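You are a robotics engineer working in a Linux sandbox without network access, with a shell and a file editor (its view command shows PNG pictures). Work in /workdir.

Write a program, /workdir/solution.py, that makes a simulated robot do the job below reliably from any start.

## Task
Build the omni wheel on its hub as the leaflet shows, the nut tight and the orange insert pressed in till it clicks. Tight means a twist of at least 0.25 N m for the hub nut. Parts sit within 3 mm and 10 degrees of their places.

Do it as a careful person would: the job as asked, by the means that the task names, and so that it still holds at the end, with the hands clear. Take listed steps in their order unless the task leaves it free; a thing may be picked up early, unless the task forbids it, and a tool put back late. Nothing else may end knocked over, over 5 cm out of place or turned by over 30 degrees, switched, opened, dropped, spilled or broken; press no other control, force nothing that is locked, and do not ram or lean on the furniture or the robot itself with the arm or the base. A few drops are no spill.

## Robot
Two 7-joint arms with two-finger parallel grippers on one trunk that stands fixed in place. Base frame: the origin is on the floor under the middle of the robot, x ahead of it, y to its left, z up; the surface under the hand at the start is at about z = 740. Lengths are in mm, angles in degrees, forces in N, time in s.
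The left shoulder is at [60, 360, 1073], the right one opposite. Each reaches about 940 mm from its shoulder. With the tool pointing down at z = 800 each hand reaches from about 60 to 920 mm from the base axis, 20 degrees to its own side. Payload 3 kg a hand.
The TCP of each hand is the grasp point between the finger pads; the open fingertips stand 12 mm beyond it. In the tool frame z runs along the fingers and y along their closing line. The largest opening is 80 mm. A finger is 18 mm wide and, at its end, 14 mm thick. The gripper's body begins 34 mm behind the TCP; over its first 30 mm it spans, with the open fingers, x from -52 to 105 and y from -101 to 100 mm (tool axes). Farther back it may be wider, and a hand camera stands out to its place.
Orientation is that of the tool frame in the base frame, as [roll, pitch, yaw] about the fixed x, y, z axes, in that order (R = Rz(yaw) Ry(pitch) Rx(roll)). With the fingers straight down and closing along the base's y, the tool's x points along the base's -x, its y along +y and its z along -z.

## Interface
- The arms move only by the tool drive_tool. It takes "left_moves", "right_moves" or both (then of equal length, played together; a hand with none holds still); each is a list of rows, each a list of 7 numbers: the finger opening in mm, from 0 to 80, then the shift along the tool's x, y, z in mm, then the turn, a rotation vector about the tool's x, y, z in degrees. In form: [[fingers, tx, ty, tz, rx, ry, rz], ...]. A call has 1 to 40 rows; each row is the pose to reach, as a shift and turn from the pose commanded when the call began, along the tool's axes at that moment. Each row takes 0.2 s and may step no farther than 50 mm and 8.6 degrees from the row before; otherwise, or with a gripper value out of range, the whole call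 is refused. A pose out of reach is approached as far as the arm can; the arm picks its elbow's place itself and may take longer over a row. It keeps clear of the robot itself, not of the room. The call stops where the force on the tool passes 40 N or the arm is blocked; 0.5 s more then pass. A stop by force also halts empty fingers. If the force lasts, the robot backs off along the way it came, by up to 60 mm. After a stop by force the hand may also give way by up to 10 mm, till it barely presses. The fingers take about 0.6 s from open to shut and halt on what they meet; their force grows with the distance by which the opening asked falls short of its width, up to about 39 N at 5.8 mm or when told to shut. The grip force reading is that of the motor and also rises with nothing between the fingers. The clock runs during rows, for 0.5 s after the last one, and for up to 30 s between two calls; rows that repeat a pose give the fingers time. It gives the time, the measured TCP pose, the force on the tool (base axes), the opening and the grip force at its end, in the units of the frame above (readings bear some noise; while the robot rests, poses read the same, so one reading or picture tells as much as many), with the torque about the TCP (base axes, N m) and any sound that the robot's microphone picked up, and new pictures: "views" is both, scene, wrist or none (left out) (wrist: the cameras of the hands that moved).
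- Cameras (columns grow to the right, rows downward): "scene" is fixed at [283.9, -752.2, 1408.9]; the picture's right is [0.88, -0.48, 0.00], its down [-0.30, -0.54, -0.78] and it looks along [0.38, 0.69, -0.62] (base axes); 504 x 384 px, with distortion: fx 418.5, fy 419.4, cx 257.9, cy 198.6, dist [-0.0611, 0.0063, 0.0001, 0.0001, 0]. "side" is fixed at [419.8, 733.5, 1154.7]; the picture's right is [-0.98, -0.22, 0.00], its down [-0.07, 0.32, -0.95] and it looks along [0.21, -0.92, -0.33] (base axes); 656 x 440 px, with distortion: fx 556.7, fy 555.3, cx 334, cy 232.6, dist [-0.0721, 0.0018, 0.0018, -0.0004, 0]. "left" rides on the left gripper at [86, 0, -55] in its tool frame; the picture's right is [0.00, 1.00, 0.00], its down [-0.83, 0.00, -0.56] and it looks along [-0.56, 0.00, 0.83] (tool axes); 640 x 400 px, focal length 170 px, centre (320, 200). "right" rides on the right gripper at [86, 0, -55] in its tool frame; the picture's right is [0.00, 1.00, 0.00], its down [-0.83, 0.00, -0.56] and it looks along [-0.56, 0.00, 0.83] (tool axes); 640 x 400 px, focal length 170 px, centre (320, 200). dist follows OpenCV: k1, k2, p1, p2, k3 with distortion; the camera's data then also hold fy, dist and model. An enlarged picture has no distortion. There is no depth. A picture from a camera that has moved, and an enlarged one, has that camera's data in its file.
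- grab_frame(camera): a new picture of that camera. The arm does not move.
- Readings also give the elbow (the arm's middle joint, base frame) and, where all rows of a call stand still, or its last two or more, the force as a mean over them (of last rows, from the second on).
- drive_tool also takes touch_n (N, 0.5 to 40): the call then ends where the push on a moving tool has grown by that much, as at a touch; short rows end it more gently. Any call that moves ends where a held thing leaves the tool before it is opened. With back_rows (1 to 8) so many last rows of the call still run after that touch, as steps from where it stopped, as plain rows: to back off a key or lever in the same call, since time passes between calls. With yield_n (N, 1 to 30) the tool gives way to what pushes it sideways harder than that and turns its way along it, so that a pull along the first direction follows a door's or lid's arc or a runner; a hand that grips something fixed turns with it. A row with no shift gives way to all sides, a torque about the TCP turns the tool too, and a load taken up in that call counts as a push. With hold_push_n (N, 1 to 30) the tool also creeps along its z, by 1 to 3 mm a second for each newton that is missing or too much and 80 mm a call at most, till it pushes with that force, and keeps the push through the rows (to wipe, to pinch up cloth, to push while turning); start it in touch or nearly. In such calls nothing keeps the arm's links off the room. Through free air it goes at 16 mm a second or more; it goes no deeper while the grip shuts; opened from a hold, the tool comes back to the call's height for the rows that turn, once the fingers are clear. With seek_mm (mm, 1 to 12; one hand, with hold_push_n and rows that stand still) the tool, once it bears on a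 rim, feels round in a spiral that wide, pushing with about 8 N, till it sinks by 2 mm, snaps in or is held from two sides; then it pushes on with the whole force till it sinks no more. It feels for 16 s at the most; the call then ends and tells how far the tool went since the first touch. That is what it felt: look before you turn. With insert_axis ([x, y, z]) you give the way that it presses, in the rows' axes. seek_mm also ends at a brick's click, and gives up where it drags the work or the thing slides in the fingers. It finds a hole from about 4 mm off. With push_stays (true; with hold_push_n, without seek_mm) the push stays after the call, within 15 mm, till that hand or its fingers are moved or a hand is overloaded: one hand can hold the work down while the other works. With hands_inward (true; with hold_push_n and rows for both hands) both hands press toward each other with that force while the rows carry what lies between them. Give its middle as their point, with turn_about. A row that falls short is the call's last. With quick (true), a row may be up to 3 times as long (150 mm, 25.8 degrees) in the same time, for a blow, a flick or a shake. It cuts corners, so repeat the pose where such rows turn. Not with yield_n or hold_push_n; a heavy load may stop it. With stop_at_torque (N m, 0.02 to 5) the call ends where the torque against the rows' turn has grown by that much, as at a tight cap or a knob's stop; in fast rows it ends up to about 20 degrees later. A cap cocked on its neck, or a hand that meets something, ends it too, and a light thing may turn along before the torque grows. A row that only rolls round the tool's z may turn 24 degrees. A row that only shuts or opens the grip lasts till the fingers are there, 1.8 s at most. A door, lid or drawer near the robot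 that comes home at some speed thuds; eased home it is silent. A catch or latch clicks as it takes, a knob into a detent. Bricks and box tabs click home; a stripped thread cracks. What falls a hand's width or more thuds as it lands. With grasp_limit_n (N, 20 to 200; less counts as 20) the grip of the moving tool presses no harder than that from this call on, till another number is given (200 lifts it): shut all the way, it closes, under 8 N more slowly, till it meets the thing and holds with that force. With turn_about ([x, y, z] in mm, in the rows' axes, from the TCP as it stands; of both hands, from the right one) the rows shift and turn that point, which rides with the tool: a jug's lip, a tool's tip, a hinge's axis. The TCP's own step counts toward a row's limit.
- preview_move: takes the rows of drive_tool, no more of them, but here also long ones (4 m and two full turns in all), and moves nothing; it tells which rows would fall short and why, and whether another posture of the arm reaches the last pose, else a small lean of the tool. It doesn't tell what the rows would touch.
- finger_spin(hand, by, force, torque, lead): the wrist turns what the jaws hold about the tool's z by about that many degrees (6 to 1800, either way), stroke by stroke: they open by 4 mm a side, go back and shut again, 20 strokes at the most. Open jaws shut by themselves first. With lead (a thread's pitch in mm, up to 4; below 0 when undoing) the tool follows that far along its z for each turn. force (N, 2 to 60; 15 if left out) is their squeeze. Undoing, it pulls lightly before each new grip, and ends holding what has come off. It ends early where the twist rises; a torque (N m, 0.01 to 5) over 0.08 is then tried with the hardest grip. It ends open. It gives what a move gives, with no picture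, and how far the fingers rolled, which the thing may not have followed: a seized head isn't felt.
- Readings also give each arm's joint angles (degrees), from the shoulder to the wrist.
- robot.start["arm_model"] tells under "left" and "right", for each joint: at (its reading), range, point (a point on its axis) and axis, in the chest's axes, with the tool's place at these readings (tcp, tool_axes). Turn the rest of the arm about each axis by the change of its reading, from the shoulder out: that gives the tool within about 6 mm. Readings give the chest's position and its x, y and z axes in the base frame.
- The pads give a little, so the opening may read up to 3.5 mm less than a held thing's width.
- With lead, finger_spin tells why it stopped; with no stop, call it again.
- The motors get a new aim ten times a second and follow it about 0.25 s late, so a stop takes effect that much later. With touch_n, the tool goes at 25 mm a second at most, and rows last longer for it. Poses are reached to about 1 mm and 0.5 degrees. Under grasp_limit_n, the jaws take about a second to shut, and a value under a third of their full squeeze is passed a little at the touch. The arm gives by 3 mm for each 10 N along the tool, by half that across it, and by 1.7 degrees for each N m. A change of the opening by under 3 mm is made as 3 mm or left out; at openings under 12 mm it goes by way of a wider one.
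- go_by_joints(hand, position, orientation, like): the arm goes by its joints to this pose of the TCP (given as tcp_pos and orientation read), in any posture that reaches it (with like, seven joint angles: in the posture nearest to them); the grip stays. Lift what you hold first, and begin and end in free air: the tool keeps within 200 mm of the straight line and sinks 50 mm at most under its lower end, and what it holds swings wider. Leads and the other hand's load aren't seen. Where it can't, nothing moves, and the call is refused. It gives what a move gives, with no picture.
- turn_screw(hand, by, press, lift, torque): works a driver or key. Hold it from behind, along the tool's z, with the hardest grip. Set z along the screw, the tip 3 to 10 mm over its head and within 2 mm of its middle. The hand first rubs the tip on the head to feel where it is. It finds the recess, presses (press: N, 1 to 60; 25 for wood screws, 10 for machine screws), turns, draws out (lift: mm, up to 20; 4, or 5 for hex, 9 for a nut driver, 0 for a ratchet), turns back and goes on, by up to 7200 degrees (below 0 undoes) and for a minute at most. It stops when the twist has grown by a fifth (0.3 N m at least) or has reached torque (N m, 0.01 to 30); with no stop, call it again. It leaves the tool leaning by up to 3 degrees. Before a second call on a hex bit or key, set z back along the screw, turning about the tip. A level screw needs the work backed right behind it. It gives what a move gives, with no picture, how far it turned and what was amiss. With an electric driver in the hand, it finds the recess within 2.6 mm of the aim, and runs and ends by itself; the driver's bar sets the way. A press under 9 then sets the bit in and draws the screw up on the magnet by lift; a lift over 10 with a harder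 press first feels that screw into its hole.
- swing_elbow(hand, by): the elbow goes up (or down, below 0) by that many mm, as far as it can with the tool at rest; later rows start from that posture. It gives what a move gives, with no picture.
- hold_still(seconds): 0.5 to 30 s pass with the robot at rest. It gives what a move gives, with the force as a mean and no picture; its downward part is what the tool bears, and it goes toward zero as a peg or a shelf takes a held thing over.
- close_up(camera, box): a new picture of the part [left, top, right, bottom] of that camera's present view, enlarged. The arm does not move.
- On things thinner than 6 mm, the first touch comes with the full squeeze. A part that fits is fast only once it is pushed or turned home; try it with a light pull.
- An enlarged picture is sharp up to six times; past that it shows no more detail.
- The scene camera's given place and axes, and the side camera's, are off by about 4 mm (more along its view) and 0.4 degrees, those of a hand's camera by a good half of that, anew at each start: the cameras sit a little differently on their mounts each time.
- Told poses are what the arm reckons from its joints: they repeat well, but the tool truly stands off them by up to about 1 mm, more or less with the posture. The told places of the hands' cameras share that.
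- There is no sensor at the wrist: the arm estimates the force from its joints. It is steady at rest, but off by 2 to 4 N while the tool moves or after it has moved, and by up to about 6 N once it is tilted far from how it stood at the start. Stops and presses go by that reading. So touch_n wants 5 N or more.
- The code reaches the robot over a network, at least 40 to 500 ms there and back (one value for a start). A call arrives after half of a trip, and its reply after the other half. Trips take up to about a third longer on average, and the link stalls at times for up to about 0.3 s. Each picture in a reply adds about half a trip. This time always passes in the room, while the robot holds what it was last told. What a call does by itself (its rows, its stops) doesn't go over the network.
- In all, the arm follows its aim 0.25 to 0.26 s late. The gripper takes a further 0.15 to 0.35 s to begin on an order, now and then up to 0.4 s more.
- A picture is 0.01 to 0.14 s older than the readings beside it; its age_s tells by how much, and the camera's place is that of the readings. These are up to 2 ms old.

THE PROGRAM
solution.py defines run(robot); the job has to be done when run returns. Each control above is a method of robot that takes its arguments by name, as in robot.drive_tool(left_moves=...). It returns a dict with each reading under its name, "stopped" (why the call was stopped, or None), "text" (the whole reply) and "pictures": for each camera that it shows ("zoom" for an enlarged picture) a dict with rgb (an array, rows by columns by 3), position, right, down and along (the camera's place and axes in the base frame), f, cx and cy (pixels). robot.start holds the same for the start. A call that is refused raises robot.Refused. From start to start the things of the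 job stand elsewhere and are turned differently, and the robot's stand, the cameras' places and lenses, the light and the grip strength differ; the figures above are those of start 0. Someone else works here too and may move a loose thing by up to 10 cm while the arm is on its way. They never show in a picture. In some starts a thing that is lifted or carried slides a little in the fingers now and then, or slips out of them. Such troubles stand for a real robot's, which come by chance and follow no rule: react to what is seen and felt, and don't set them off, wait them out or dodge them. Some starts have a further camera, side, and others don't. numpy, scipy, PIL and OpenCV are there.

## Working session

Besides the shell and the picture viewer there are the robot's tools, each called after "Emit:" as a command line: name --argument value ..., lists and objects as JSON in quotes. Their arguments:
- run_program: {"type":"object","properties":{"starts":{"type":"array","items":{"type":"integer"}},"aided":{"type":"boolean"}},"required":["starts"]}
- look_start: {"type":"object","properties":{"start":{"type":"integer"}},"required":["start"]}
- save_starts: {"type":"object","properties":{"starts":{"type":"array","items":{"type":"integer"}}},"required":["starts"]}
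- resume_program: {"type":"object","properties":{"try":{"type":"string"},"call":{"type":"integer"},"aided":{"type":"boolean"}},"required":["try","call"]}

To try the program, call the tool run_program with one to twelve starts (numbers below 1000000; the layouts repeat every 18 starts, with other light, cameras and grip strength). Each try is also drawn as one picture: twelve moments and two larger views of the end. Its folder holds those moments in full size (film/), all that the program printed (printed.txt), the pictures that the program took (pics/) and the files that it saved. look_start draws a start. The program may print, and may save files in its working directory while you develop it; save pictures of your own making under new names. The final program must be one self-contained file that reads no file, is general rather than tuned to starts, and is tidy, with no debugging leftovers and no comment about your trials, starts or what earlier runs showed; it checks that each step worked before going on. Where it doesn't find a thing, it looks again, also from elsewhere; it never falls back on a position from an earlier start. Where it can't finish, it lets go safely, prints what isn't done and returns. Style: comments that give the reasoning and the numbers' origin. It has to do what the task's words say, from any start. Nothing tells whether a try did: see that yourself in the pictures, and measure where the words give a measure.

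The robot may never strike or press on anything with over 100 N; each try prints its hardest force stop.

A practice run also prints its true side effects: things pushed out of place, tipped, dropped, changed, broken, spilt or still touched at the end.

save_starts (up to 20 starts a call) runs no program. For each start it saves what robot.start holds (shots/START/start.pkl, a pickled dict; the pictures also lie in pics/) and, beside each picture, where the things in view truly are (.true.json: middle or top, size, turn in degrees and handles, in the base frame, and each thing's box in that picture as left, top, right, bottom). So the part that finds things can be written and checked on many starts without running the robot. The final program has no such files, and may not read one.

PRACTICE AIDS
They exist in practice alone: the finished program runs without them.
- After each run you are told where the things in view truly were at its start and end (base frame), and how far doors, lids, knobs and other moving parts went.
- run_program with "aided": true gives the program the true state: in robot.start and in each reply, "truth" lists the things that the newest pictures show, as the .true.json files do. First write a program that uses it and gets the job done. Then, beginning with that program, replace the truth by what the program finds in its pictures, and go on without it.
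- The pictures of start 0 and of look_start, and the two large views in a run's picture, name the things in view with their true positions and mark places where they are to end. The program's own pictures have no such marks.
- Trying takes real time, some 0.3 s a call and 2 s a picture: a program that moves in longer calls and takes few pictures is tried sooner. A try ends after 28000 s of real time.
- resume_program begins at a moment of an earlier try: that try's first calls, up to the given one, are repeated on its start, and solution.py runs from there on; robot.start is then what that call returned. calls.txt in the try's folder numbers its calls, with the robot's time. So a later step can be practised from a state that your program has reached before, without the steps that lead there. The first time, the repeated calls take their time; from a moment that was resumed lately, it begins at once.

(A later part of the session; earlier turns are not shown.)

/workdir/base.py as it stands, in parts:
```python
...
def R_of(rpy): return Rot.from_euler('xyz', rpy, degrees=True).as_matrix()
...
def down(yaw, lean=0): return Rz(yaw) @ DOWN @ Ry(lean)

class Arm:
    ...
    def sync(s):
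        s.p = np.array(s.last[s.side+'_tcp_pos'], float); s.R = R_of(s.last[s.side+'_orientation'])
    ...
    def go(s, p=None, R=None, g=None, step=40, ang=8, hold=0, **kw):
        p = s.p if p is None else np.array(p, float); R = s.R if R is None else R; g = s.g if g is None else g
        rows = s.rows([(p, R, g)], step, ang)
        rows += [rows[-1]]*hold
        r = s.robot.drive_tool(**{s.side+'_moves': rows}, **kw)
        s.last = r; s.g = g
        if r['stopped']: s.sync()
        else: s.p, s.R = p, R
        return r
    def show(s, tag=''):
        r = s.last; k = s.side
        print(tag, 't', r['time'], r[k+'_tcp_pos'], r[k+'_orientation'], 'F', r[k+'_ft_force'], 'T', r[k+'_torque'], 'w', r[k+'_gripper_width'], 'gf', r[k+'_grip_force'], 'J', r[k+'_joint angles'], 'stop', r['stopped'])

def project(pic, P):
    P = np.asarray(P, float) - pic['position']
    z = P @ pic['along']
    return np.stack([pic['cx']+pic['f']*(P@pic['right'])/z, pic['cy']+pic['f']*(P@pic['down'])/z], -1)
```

```bash
cd /workdir && ls runs/002_start0 runs/002_start0/pics; cat runs/002_start0/calls.txt; head -c 1500 runs/002_start0/printed.txt
cat > mont.py <<'EOF'
import sys
from PIL import Image, ImageDraw
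out=sys.argv[1]; cols=int(sys.argv[2]); fs=sys.argv[3:]
ims=[Image.open(f).convert('RGB') for f in fs]
w=max(i.size[0] for i in ims); h=max(i.size[1] for i in ims)
M=Image.new('RGB',(w*cols,h*((len(ims)+cols-1)//cols)))
for i,im in enumerate(ims):
    ImageDraw.Draw(im).text((2,2),fs[i].split('/')[-1],fill=(255,255,0)); M.paste(im,((i%cols)*w,(i//cols)*h))
M.save(out)
EOF
python3 mont.py w/a.png 2 $(ls runs/002_start0/pics/*zoom*.png | head -5) runs/002_start0/pics/002_right.png;  python3 mont.py w/b.png 3 $(ls runs/002_start0/pics/*zoom*.png | tail -13)
```

```text
runs/002_start0:
calls.txt
film
film.png
pics
printed.txt
solution.py

runs/002_start0/pics:
000_left.json
000_left.png
000_right.json
000_right.png
000_scene.json
000_scene.png
000_side.json
000_side.png
002_right.json
002_right.png
002_scene.json
002_scene.png
003_zoom.json
003_zoom.png
004_zoom.json
004_zoom.png
005_zoom.json
005_zoom.png
006_zoom.json
006_zoom.png
007_zoom.json
007_zoom.png
009_zoom.json
009_zoom.png
010_zoom.json
010_zoom.png
011_zoom.json
011_zoom.png
012_zoom.json
012_zoom.png
013_zoom.json
013_zoom.png
014_zoom.json
014_zoom.png
015_zoom.json
015_zoom.png
016_zoom.json
016_zoom.png
017_zoom.json
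017_zoom.png
018_zoom.json
018_zoom.png
019_zoom.json
019_zoom.png
020_zoom.json
020_zoom.png
021_zoom.json
021_zoom.png
1 2.2 s drive_tool
2 4.0 s drive_tool
3 4.1 s close_up
4 4.3 s close_up
5 4.4 s close_up
6 4.5 s close_up
7 4.7 s close_up
8 7.5 s drive_tool
9 7.6 s close_up
10 7.7 s close_up
11 7.8 s close_up
12 7.9 s close_up
13 8.1 s close_up
14 8.2 s close_up
15 8.3 s close_up
16 8.4 s close_up
17 8.6 s close_up
18 8.7 s close_up
19 8.8 s close_up
20 8.9 s close_up
21 9.1 s close_up
[{'name': 'white middle plate', 'centre': [757.0, 72.0, 755.0], 'size': [121.0, 121.0, 31.0], 'yaw': 104.0, 'tilt': 0, 'foot_top_z': [740.0, 771.0]}, {'name': 'blue top plate', 'centre': [766.0, -336.0, 749.0], 'size': [121.0, 117.0, 18.0], 'yaw': -170.0, 'tilt': 0, 'foot_top_z': [740.0, 758.0]}, {'name': 'red roller', 'centre': [810.0, -124.0, 750.0], 'size': [20.0, 40.0, 20.0], 'yaw': 154.0, 'tilt': 0, 'foot_top_z': [740.0, 760.0]}, {'name': 'red roller', 'centre': [638.0, 201.0, 750.0], 'size': [20.0, 40.0, 20.0], 'yaw': -120.0, 'tilt': 0, 'foot_top_z': [740.0, 760.0]}, {'name': 'red roller', 'centre': [486.0, -174.0, 750.0], 'size': [20.0, 40.0, 20.0], 'yaw': 107.0, 'tilt': 0, 'foot_top_z': [740.0, 760.0]}, {'name': 'red roller', 'centre': [595.0, -51.0, 750.0], 'size': [20.0, 40.0, 20.0], 'yaw': -11.0, 'tilt': 0, 'foot_top_z': [740.0, 760.0]}, {'name': 'red roller', 'centre': [553.0, -44.0, 750.0], 'size': [20.0, 40.0, 20.0], 'yaw': -81.0, 'tilt': 74, 'foot_top_z': [738.0, 763.0]}, {'name': 'red roller', 'centre': [540.0, -134.0, 750.0], 'size': [20.0, 40.0, 20.0], 'yaw': -12.0, 'tilt': 0, 'foot_top_z': [740.0, 760.0]}, {'name': 'red roller', 'centre': [380.0, -25.0, 750.0], 'size': [20.0, 40.0, 20.0], 'yaw': 75.0, 'tilt': 0, 'foot_top_z': [740.0, 760.0]}, {'name': 'red roller',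 'centre': [752.0, -190.0, 750.0], 'size': [20.0, 40.0, 20.0], 'yaw': 132.0, 'tilt': 0, 'foot_top_z': [740.0, 760.0]}, {'name': 'red roller', 'centre': [453.0, -9.0, 750.0], 'size': [20.0, 40.0, 2
```

View /workdir/w/b.png

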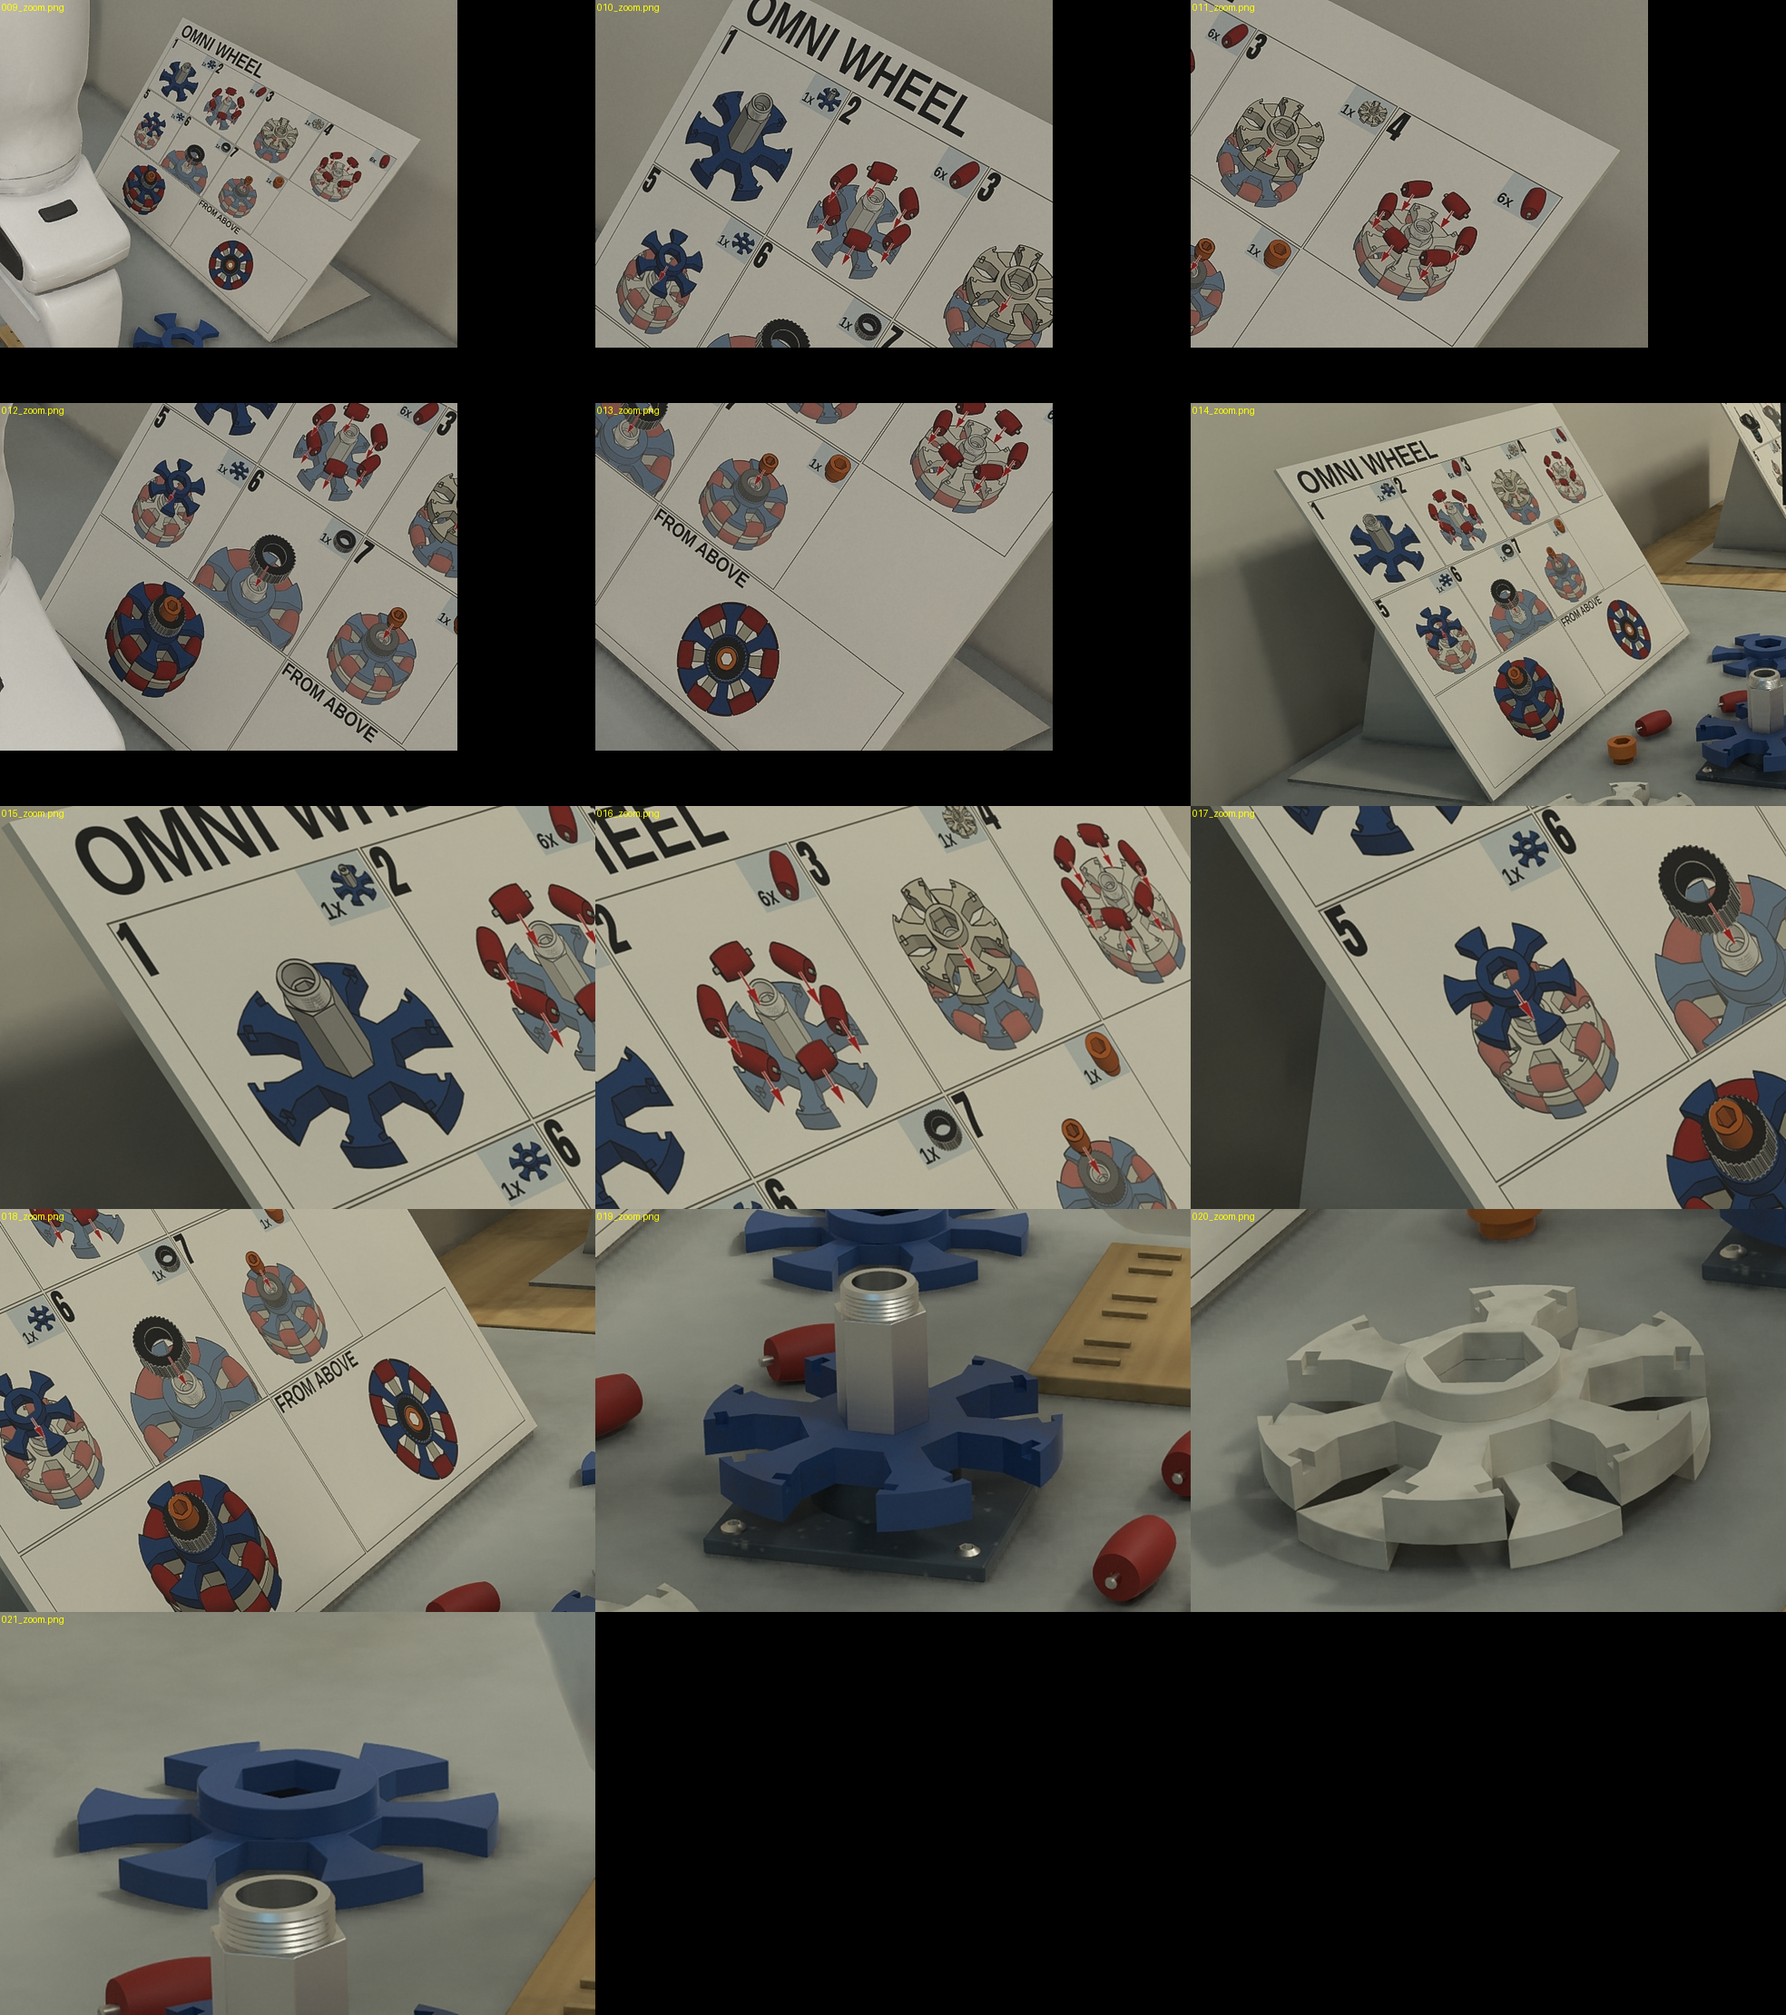

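```bash
cd /workdir && cat >> base.py <<'EOF'

CAM = np.array([86.0, 0, -55])
def hand_cam(r, side):
    p = np.array(r[side+'_tcp_pos']); R = R_of(r[side+'_orientation'])
    a = math.radians(34.3)
    return dict(position=p+R@CAM, right=R@[0,1,0], down=R@[-math.cos(a),0,-math.sin(a)], along=R@[-math.sin(a),0,math.cos(a)], f=170.2, cx=320., cy=200.)
def zoom_at(arm, P, zoom):
    c = project(hand_cam(arm.last, arm.side), P)
    w, h = 320/zoom, 200/zoom
    x = min(max(c[0], w), 640-w); y = min(max(c[1], h), 400-h)
    return arm.robot.close_up(camera=arm.side, box=[x-w, y-h, x+w, y+h])['pictures']['zoom']
EOF
python3 - <<'EOF'
import json, numpy as np
c=json.load(open('/workdir/runs/002_start0/pics/019_zoom.json'))
def ray(c,u,v): return np.array(c['along'])+np.array(c['right'])*(u-c['cx'])/c['f']+np.array(c['down'])*(v-c['cy'])/c['f']
d1=ray(c,(892-604)*1.086,(1300-1226)*1.086); p1=np.array(c['position'])
c=json.load(open('/workdir/shots/0/pics/000_right.json')); d2=ray(c,388,193); p2=np.array(c['position'])
t=np.linalg.lstsq(np.c_[d1,-d2],p2-p1,rcond=None)[0]; print(p1+d1*t[0],p2+d2*t[1])
EOF
```

```text
[684.02537361 -87.64498177 820.06889108] [686.32578723 -87.5136933  821.56313585]
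```

```bash
cd /workdir && cat base.py > solution.py && cat >> solution.py <<'EOF'

def run(robot):
    A = Arm(robot,'right'); L = Arm(robot,'left')
    L.go([450,450,1050])
    H=np.array([685,-87.5,770])
    def over(P,h,yaw=0,lean=0):
        R=down(yaw,lean)
        A.go(np.array([P[0],P[1],P[2]+h])-R@CAM, R, hold=2); A.show()
    over(H,170); zoom_at(A,H,2.5)
    for dx,dy in ((-40,-35),(-40,35),(40,-35),(40,35)): zoom_at(A,H+[dx,dy,0],6)
    for yaw in (0,60,-60):
        A.go(H+[0,0,110],down(yaw),hold=2); A.show(); zoom_at(A,H+[0,0,10],3.5)
    over([757,72,760],150); zoom_at(A,[757,72,760],2.2)
    A.go([757,72,850],down(0),hold=2); zoom_at(A,[757,72,760],3.2)
    A.go([757,-60,900])
    over([766,-336,750],150); zoom_at(A,[766,-336,750],2.2)
    A.go([766,-336,850],down(0),hold=2); zoom_at(A,[766,-336,750],3.2)
    over([518,-298,745],120); zoom_at(A,[528,-298,745],3.2)
    A.go([518,-298,800],down(0),hold=2); zoom_at(A,[518,-298,745],5)
    over([486,-174,750],120); zoom_at(A,[486,-174,750],6)
    A.go([540,-134,800],down(0),hold=2); zoom_at(A,[540,-134,750],6)
    A.go([600,-134,900])
    A.go([813,-63,900]);A.go([813,-63,810],hold=2); zoom_at(A,[813,-63,750],6)
    A.go([813,-63,900])
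EOF
```

```text
(no output)
```

Emit:
run_program --starts '[0]'

```text
start 0: the program ran to its end; ended at 37 s after 35 calls; force stops 0; side effects: none; picture: runs/003_start0/film.png
truly, at the start (base frame, mm): white middle plate middle [757.0, 72.0, 755.0], turned 104.0 degrees; blue top plate middle [766.0, -336.0, 749.0], turned -170.0 degrees; red roller middle [810.0, -124.0, 750.0], turned 154.0 degrees; red roller middle [638.0, 201.0, 750.0], turned -120.0 degrees; red roller middle [486.0, -174.0, 750.0], turned 107.0 degrees; red roller middle [595.0, -51.0, 750.0], turned -11.0 degrees; red roller middle [553.0, -44.0, 750.0], turned -81.0 degrees; red roller middle [540.0, -134.0, 750.0], turned -12.0 degrees; red roller middle [380.0, -25.0, 750.0], turned 75.0 degrees; red roller middle [752.0, -190.0, 750.0], turned 132.0 degrees; red roller middle [453.0, -9.0, 750.0], turned 72.0 degrees; red roller middle [551.0, -303.0, 750.0], turned -10.0 degrees; red roller middle [588.0, -130.0, 750.0], turned -15.0 degrees; red roller middle [446.0, -345.0, 750.0], turned -56.0 degrees; hub nut middle [518.0, -298.0, 745.0], turned -81.0 degrees; orange hub insert middle [813.0, -63.0, 749.0], turned -60.0 degrees
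truly, at the end (base frame, mm): white middle plate middle [757.0, 72.0, 755.0], turned 104.0 degrees; blue top plate middle [766.0, -336.0, 749.0], turned -170.0 degrees; red roller middle [810.0, -124.0, 750.0], turned 154.0 degrees; red roller middle [638.0, 201.0, 750.0], turned -120.0 degrees; red roller middle [486.0, -174.0, 750.0], turned 107.0 degrees; red roller middle [595.0, -51.0, 750.0], turned -11.0 degrees; red roller middle [553.0, -44.0, 750.0], turned -81.0 degrees; red roller middle [540.0, -134.0, 750.0], turned -12.0 degrees; red roller middle [380.0, -25.0, 750.0], turned 75.0 degrees; red roller middle [752.0, -190.0, 750.0], turned 132.0 degrees; red roller middle [453.0, -9.0, 750.0], turned 72.0 degrees; red roller middle [551.0, -303.0, 750.0], turned -10.0 degrees; red roller middle [588.0, -130.0, 750.0], turned -15.0 degrees; red roller middle [446.0, -345.0, 750.0], turned -56.0 degrees; hub nut middle [518.0, -298.0, 745.0], turned -81.0 degrees; orange hub insert middle [813.0, -63.0, 749.0], turned -60.0 degrees
 t 4.8 [770.7, -87.9, 885.5] [180.0, 0.1, 180.0] F [0.4, -1.1, 0.2] T [0.06, 0.01, 0.06] w 80.0 gf 0.0 J [17.6, 51.1, 5.1, 68.2, -4.6, 60.8, 23.0] stop None
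 t 7.0 [685.5, -87.9, 879.9] [180.0, 0.0, 180.0] F [0.2, -0.3, -0.8] T [-0.12, 0.01, -0.05] w 80.0 gf 0.1 J [18.5, 36.1, 5.8, 95.7, -4.6, 48.4, 26.2] stop None
 t 9.7 [685.1, -88.1, 880.4] [179.9, 0.3, -120.0] F [0.0, -0.5, -1.8] T [0.01, -0.1, -0.02] w 80.0 gf 0.0 J [9.2, 37.1, 16.6, 95.7, -12.9, 48.9, -28.9] stop None
 t 13.8 [685.3, -88.2, 880.2] [-179.7, 0.0, 119.8] F [-0.2, -0.9, -0.2] T [0.1, -0.07, 0.01] w 80.0 gf 0.0 J [28.2, 36.1, -5.5, 95.4, 4.3, 48.9, 81.2] stop None
 t 15.7 [779.2, 7.6, 866.4] [179.9, 0.0, 155.9] F [-0.1, -1.6, -0.4] T [0.2, -0.04, -0.13] w 80.0 gf 0.0 J [27.1, 76.1, 0.0, 25.3, 0.1, 78.4, 51.2] stop None
 t 21.8 [620.9, -369.1, 854.9] [179.9, 0.0, 155.9] F [-0.2, -1.5, 0.0] T [0.02, -0.06, 0.01] w 80.0 gf 0.1 J [3.4, 21.5, -4.3, 125.1, 2.9, 33.5, 21.1] stop None
 t 25.6 [410.0, -233.3, 819.6] [179.9, 0.0, 155.9] F [1.0, -1.8, -0.5] T [0.04, 0.02, 0.05] w 80.0 gf 0.1 J [17.6, 5.4, 2.1, 160.7, -0.7, 13.8, 44.5] stop None
 t 29.2 [430.9, -106.4, 824.9] [-180.0, 0.0, 155.9] F [-0.3, -1.0, -1.6] T [0.01, -0.15, -0.11] w 80.0 gf 0.1 J [27.1, 12.8, 6.5, 146.8, -4.1, 20.5, 61.4] stop None
```

```bash
cd /workdir && python3 mont.py w/a.png 2 $(ls runs/003_start0/pics/*zoom*.png | head -8)
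```

```text
(no output)
```

View /workdir/w/a.png

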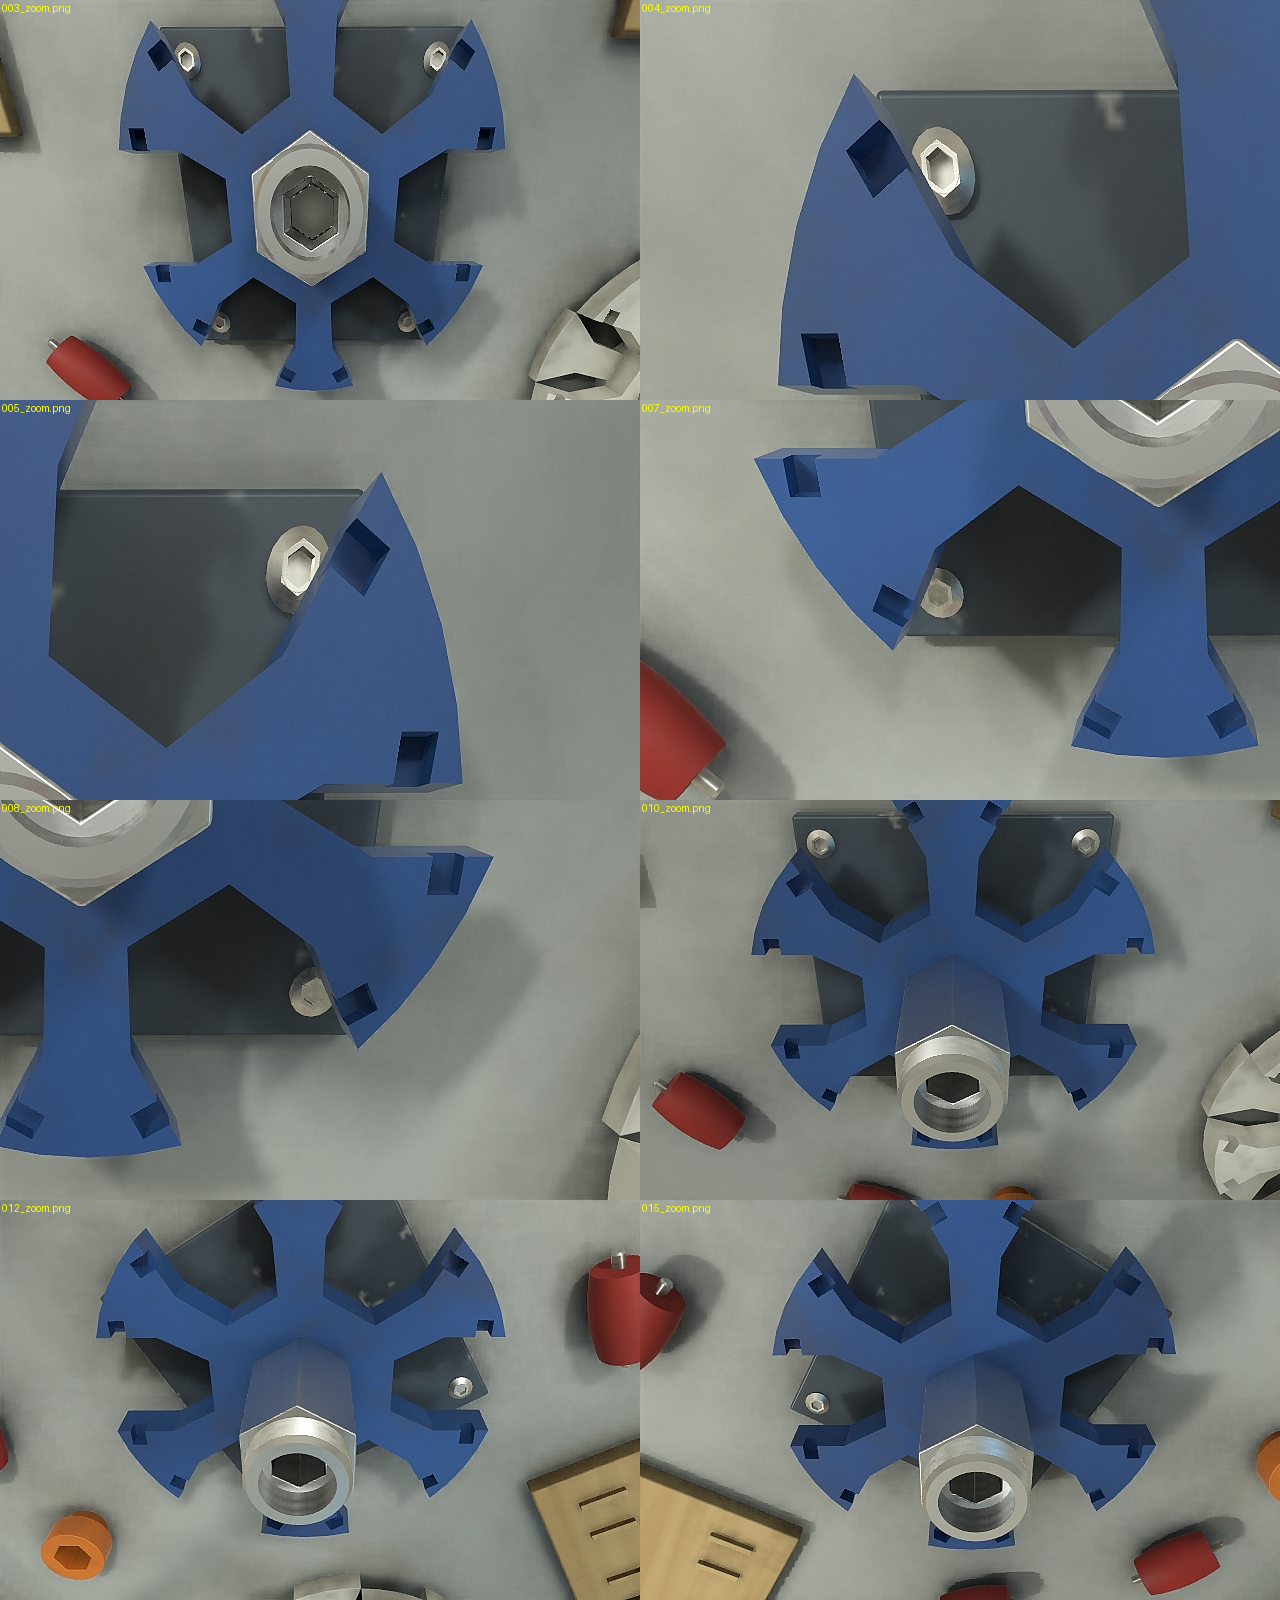

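```bash
cd /workdir && cat > tools.py <<'EOF'
import json, numpy as np, cv2, glob
from PIL import Image
def load(f):
    c=json.load(open(f.replace('.png','.json')))
    p={k:(np.array(v) if isinstance(v,list) else v) for k,v in c.items()}
    p['rgb']=np.array(Image.open(f).convert('RGB')); return p
def ray(c,u,v): 
    d=c['along']+c['right']*(u-c['cx'])/c['f']+c['down']*(v-c['cy'])/c['f']; return d/np.linalg.norm(d)
def onplane(c,u,v,z):
    d=ray(c,u,v); return c['position']+d*(z-c['position'][2])/d[2]
def tri(obs):
    A=np.zeros((3,3)); b=np.zeros(3)
    for c,u,v in obs:
        d=ray(c,u,v); M=np.eye(3)-np.outer(d,d); A+=M; b+=M@c['position']
    return np.linalg.solve(A,b)
def project(pic, P):
    P = np.asarray(P, float) - pic['position']
    z = P @ pic['along']
    return np.stack([pic['cx']+pic['f']*(P@pic['right'])/z, pic['cy']+pic['f']*(P@pic['down'])/z], -1)
def rect(c,cx,cy,z,half,res,grid=10):
    n=int(2*half/res); t=(np.arange(n)+.5)*res-half
    X,Y=np.meshgrid(cx+t,cy-t)
    uv=project(c,np.stack([X,Y,np.full_like(X,z)],-1)).astype(np.float32)-0.5
    im=cv2.remap(c['rgb'],uv[...,0],uv[...,1],cv2.INTER_CUBIC)
    if grid:
        ov=im.copy()
        for g in np.arange(-(half//grid)*grid,half,grid):
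            k=int((g+half)/res); cv2.line(ov,(k,0),(k,n),(255,255,0),1); cv2.line(ov,(0,k),(n,k),(255,255,0),1)
        im=cv2.addWeighted(im,.75,ov,.25,0)
    return im
def save(f,im): Image.fromarray(im).save(f)
EOF
python3 - <<'EOF'
from tools import *
d='runs/003_start0/pics/'
a=load(d+'003_zoom.png'); b=load(d+'010_zoom.png')
for o in [((119,150),(751-640,954-800)),((505,149),(1155-640,953-800)),((144,266),(771-640,1045-800)),((482,265),(1137-640,1044-800)),((310,131),(952-640,1025-800)),((242,133),(881-640,942-800))]:
    print(tri([(a,*o[0]),(b,*o[1])]))
EOF
python3 - <<'EOF'
import re
s=open('/workdir/base.py').read()
s=s.replace("""        if r['stopped']: s.sync()
        else: s.p, s.R = p, R
""","""        if r['stopped'] or np.linalg.norm(np.array(r[s.side+'_tcp_pos'])-p)>4: print('SHORT', r['text'][-400:]); s.sync()
        else: s.p, s.R = p, R
""")
open('/workdir/base.py','w').write(s)
EOF
cat base.py > solution.py && cat >> solution.py <<'EOF'

def run(robot):
    A = Arm(robot,'right'); L = Arm(robot,'left')
    def over(A,P,h,yaw=0,lean=0):
        R=down(yaw,lean)
        A.go(np.array([P[0],P[1],P[2]+h])-R@CAM, R, hold=2); A.show()
    L.go([757,72,900]); L.go([757,72,850],down(0),hold=2); zoom_at(L,[757,72,760],3.2)
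    over(L,[757,72,760],150,-60); zoom_at(L,[757,72,760],2.2)
    for dx,dy in ((-30,-30),(-30,30),(30,-30),(30,30)): zoom_at(L,[757+dx,72+dy,764],4)
    L.go([450,450,1050],down(0))
    over(A,[766,-336,750],150); zoom_at(A,[766,-336,750],2.2)
    A.go([766,-336,850],down(0),hold=2); zoom_at(A,[766,-336,750],3.2)
    over(A,[518,-298,745],120); zoom_at(A,[528,-298,745],3.2)
    A.go([518,-298,800],down(0),hold=2); zoom_at(A,[518,-298,745],5)
    over(A,[486,-174,750],120); zoom_at(A,[486,-174,750],6)
    A.go([540,-134,800],down(0),hold=2); zoom_at(A,[540,-134,750],6)
    A.go([600,-134,900])
    A.go([790,-63,900]);A.go([813,-63,830],down(0,-10),hold=2); A.show(); zoom_at(A,[813,-63,750],6)
    A.go([790,-63,900])
    over(A,[685,-87.5,800],110); zoom_at(A,[685,-87.5,810],4)
    A.go([450,-450,1050],down(0))
    from_side=robot.start['pictures']['side']
    for P in ([813,-63,750],[518,-298,745],[453,-9,750],[685,-87,810]):
        c=project(from_side,P); robot.close_up(camera='side',box=[c[0]-40,c[1]-27,c[0]+40,c[1]+27])
EOF
```

```text
[ 672.41139862 -147.25301605  776.07111101]
[672.07077559 -30.752595   775.94164106]
[ 703.50391798 -146.79924419  776.51005201]
[703.14424931 -30.92743566 776.30724199]
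[672.0944169  -88.92269326 815.98649011]
[ 668.48666054 -109.54432137  776.5418986 ]
```

Emit:
run_program --starts '[0]'

```text
start 0: the program ran to its end; ended at 34 s after 34 calls; force stops 0; side effects: none; picture: runs/004_start0/film.png
truly, at the start (base frame, mm): white middle plate middle [757.0, 72.0, 755.0], turned 104.0 degrees; blue top plate middle [766.0, -336.0, 749.0], turned -170.0 degrees; red roller middle [810.0, -124.0, 750.0], turned 154.0 degrees; red roller middle [638.0, 201.0, 750.0], turned -120.0 degrees; red roller middle [486.0, -174.0, 750.0], turned 107.0 degrees; red roller middle [595.0, -51.0, 750.0], turned -11.0 degrees; red roller middle [553.0, -44.0, 750.0], turned -81.0 degrees; red roller middle [540.0, -134.0, 750.0], turned -12.0 degrees; red roller middle [380.0, -25.0, 750.0], turned 75.0 degrees; red roller middle [752.0, -190.0, 750.0], turned 132.0 degrees; red roller middle [453.0, -9.0, 750.0], turned 72.0 degrees; red roller middle [551.0, -303.0, 750.0], turned -10.0 degrees; red roller middle [588.0, -130.0, 750.0], turned -15.0 degrees; red roller middle [446.0, -345.0, 750.0], turned -56.0 degrees; hub nut middle [518.0, -298.0, 745.0], turned -81.0 degrees; orange hub insert middle [813.0, -63.0, 749.0], turned -60.0 degrees
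truly, at the end (base frame, mm): white middle plate middle [757.0, 72.0, 755.0], turned 104.0 degrees; blue top plate middle [766.0, -336.0, 749.0], turned -170.0 degrees; red roller middle [810.0, -124.0, 750.0], turned 154.0 degrees; red roller middle [638.0, 201.0, 750.0], turned -120.0 degrees; red roller middle [486.0, -174.0, 750.0], turned 107.0 degrees; red roller middle [595.0, -51.0, 750.0], turned -11.0 degrees; red roller middle [553.0, -44.0, 750.0], turned -81.0 degrees; red roller middle [540.0, -134.0, 750.0], turned -12.0 degrees; red roller middle [380.0, -25.0, 750.0], turned 75.0 degrees; red roller middle [752.0, -190.0, 750.0], turned 132.0 degrees; red roller middle [453.0, -9.0, 750.0], turned 72.0 degrees; red roller middle [551.0, -303.0, 750.0], turned -10.0 degrees; red roller middle [588.0, -130.0, 750.0], turned -15.0 degrees; red roller middle [446.0, -345.0, 750.0], turned -56.0 degrees; hub nut middle [518.0, -298.0, 745.0], turned -81.0 degrees; orange hub insert middle [813.0, -63.0, 749.0], turned -60.0 degrees
SHORT .0, 0.0, 180.0]
right_ft_force: [-0.1, -0.2, 1.0]
right_torque: [-0.06, -0.1, -0.02]
right_gripper_width: 80.0
right_grip_force: 0.1
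right_joint angles: [9.9, 0.8, 4.4, 119.7, -0.1, 59.5, 14.3]
right_elbow: [144.0, -338.9, 1388.0]
left joints allow a turn about the tool's z of: [190.0, -140.0]
chest position: [0.1, 0.1, 1073.0]
chest axes: [[1.0, 0.0, 0.0], [0.0, 1.0, -0.0001], [0.0, 0.0001, 1.0]]
 t 5.3 [788.8, 14.4, 853.7] [-179.8, 0.0, 133.0] F [0.4, 1.3, 0.5] T [-0.07, 0.05, 0.1] w 80.0 gf 0.0 J [21.9, 75.4, 11.7, 29.1, -11.5, 76.2, -19.4] stop None
 t 13.5 [851.7, -336.5, 845.5] [180.0, 0.0, 180.0] F [-0.7, -1.3, -0.4] T [0.1, -0.18, -0.02] w 80.0 gf 0.1 J [1.5, 64.2, 0.3, 50.3, -0.4, 65.5, 1.8] stop None
 t 17.3 [603.5, -298.3, 810.2] [180.0, 0.0, 180.0] F [0.0, 0.1, 0.0] T [-0.04, 0.0, -0.06] w 80.0 gf 0.0 J [5.5, 25.7, 0.9, 127.4, -0.9, 26.9, 7.1] stop None
 t 20.9 [571.7, -174.1, 815.1] [180.0, 0.0, 180.0] F [-0.5, -0.5, -0.7] T [0.09, -0.07, 0.06] w 80.0 gf 0.0 J [17.2, 24.7, 2.6, 128.0, -2.4, 27.3, 21.7] stop None
 t 26.9 [813.0, -63.1, 829.9] [-179.8, 9.9, -180.0] F [-0.2, -0.3, 0.5] T [0.23, 0.06, 0.04] w 80.0 gf 0.0 J [22.1, 62.3, 0.2, 58.6, -5.3, 50.1, 25.2] stop None
 t 29.6 [771.0, -87.5, 855.4] [179.9, 0.3, 179.9] F [0.8, 0.3, -0.1] T [-0.08, 0.01, 0.13] w 80.0 gf 0.0 J [19.4, 53.4, 2.4, 68.6, -2.3, 57.8, 22.1] stop None
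```

```bash
cd /workdir && python3 mont.py w/a.png 3 $(ls runs/004_start0/pics/*zoom*.png | head -18); ls runs/004_start0/pics/*zoom*.png
```

```text
runs/004_start0/pics/003_zoom.png
runs/004_start0/pics/006_zoom.png
runs/004_start0/pics/007_zoom.png
runs/004_start0/pics/008_zoom.png
runs/004_start0/pics/009_zoom.png
runs/004_start0/pics/010_zoom.png
runs/004_start0/pics/014_zoom.png
runs/004_start0/pics/016_zoom.png
runs/004_start0/pics/019_zoom.png
runs/004_start0/pics/021_zoom.png
runs/004_start0/pics/023_zoom.png
runs/004_start0/pics/026_zoom.png
runs/004_start0/pics/030_zoom.png
runs/004_start0/pics/034_zoom.png
runs/004_start0/pics/036_zoom.png
runs/004_start0/pics/037_zoom.png
runs/004_start0/pics/039_zoom.png
runs/004_start0/pics/040_zoom.png
```

View /workdir/w/a.png

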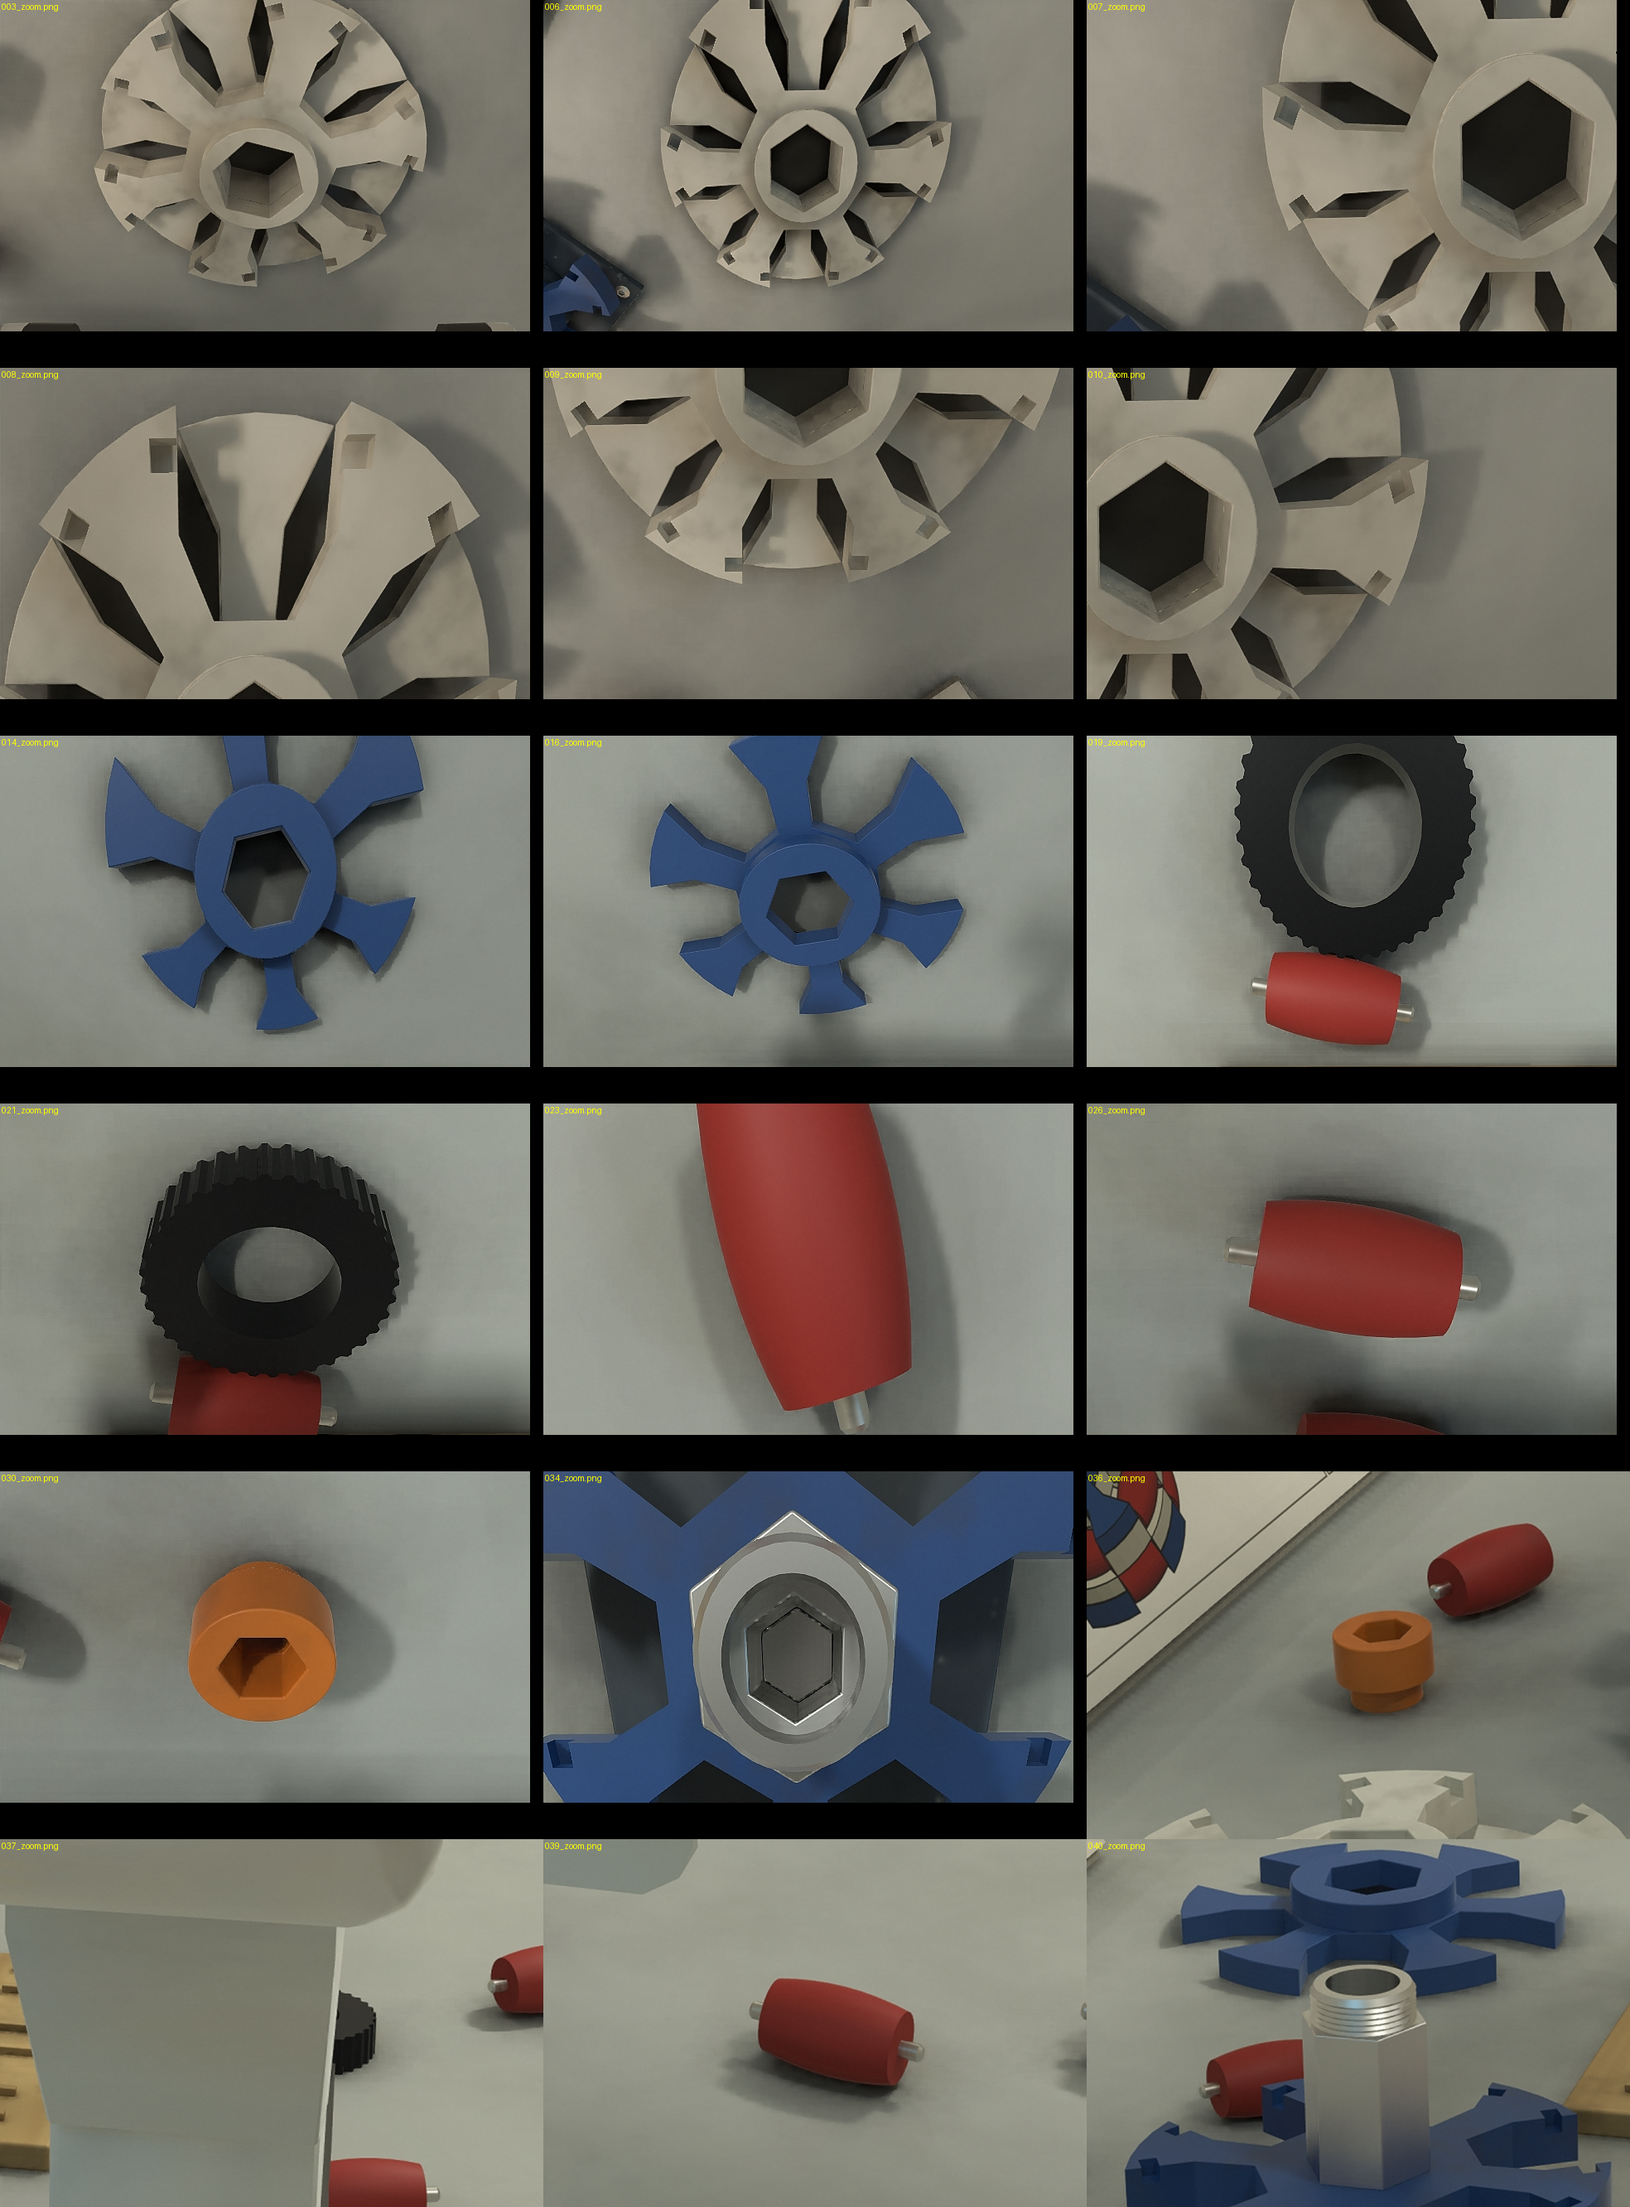

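```bash
cd /workdir && python3 - <<'EOF'
from tools import *
d='runs/003_start0/pics/'
a=load(d+'003_zoom.png'); b=load(d+'010_zoom.png')
i1=rect(a,688,-88.9,776.2,70,0.16)
d4='runs/004_start0/pics/'
w1=load(d4+'003_zoom.png'); w2=load(d4+'006_zoom.png')
i2=rect(w2,757,72,764,70,0.16)
save('w/a.png',np.hstack([i1,i2]))
k=1968/1652
# hub top: triangulate rim
h=load(d4+'034_zoom.png')
print(h['position'])
rows=[]
for i in range(18):
    ims=[]
    L=load(f'shots/{i}/pics/000_left.png'); R=load(f'shots/{i}/pics/000_right.png')
    im=rect(R,700,0,776,250,2.0,50); im2=rect(L,700,0,776,250,2.0,50)
    cv2.putText(im,str(i),(5,20),0,.7,(255,255,0),2)
    rows.append(im)
save('w/b.png',np.vstack([np.hstack(rows[i*6:i*6+6]) for i in range(3)]))
EOF
```

```text
[685.2 -87.1 909.9]
```

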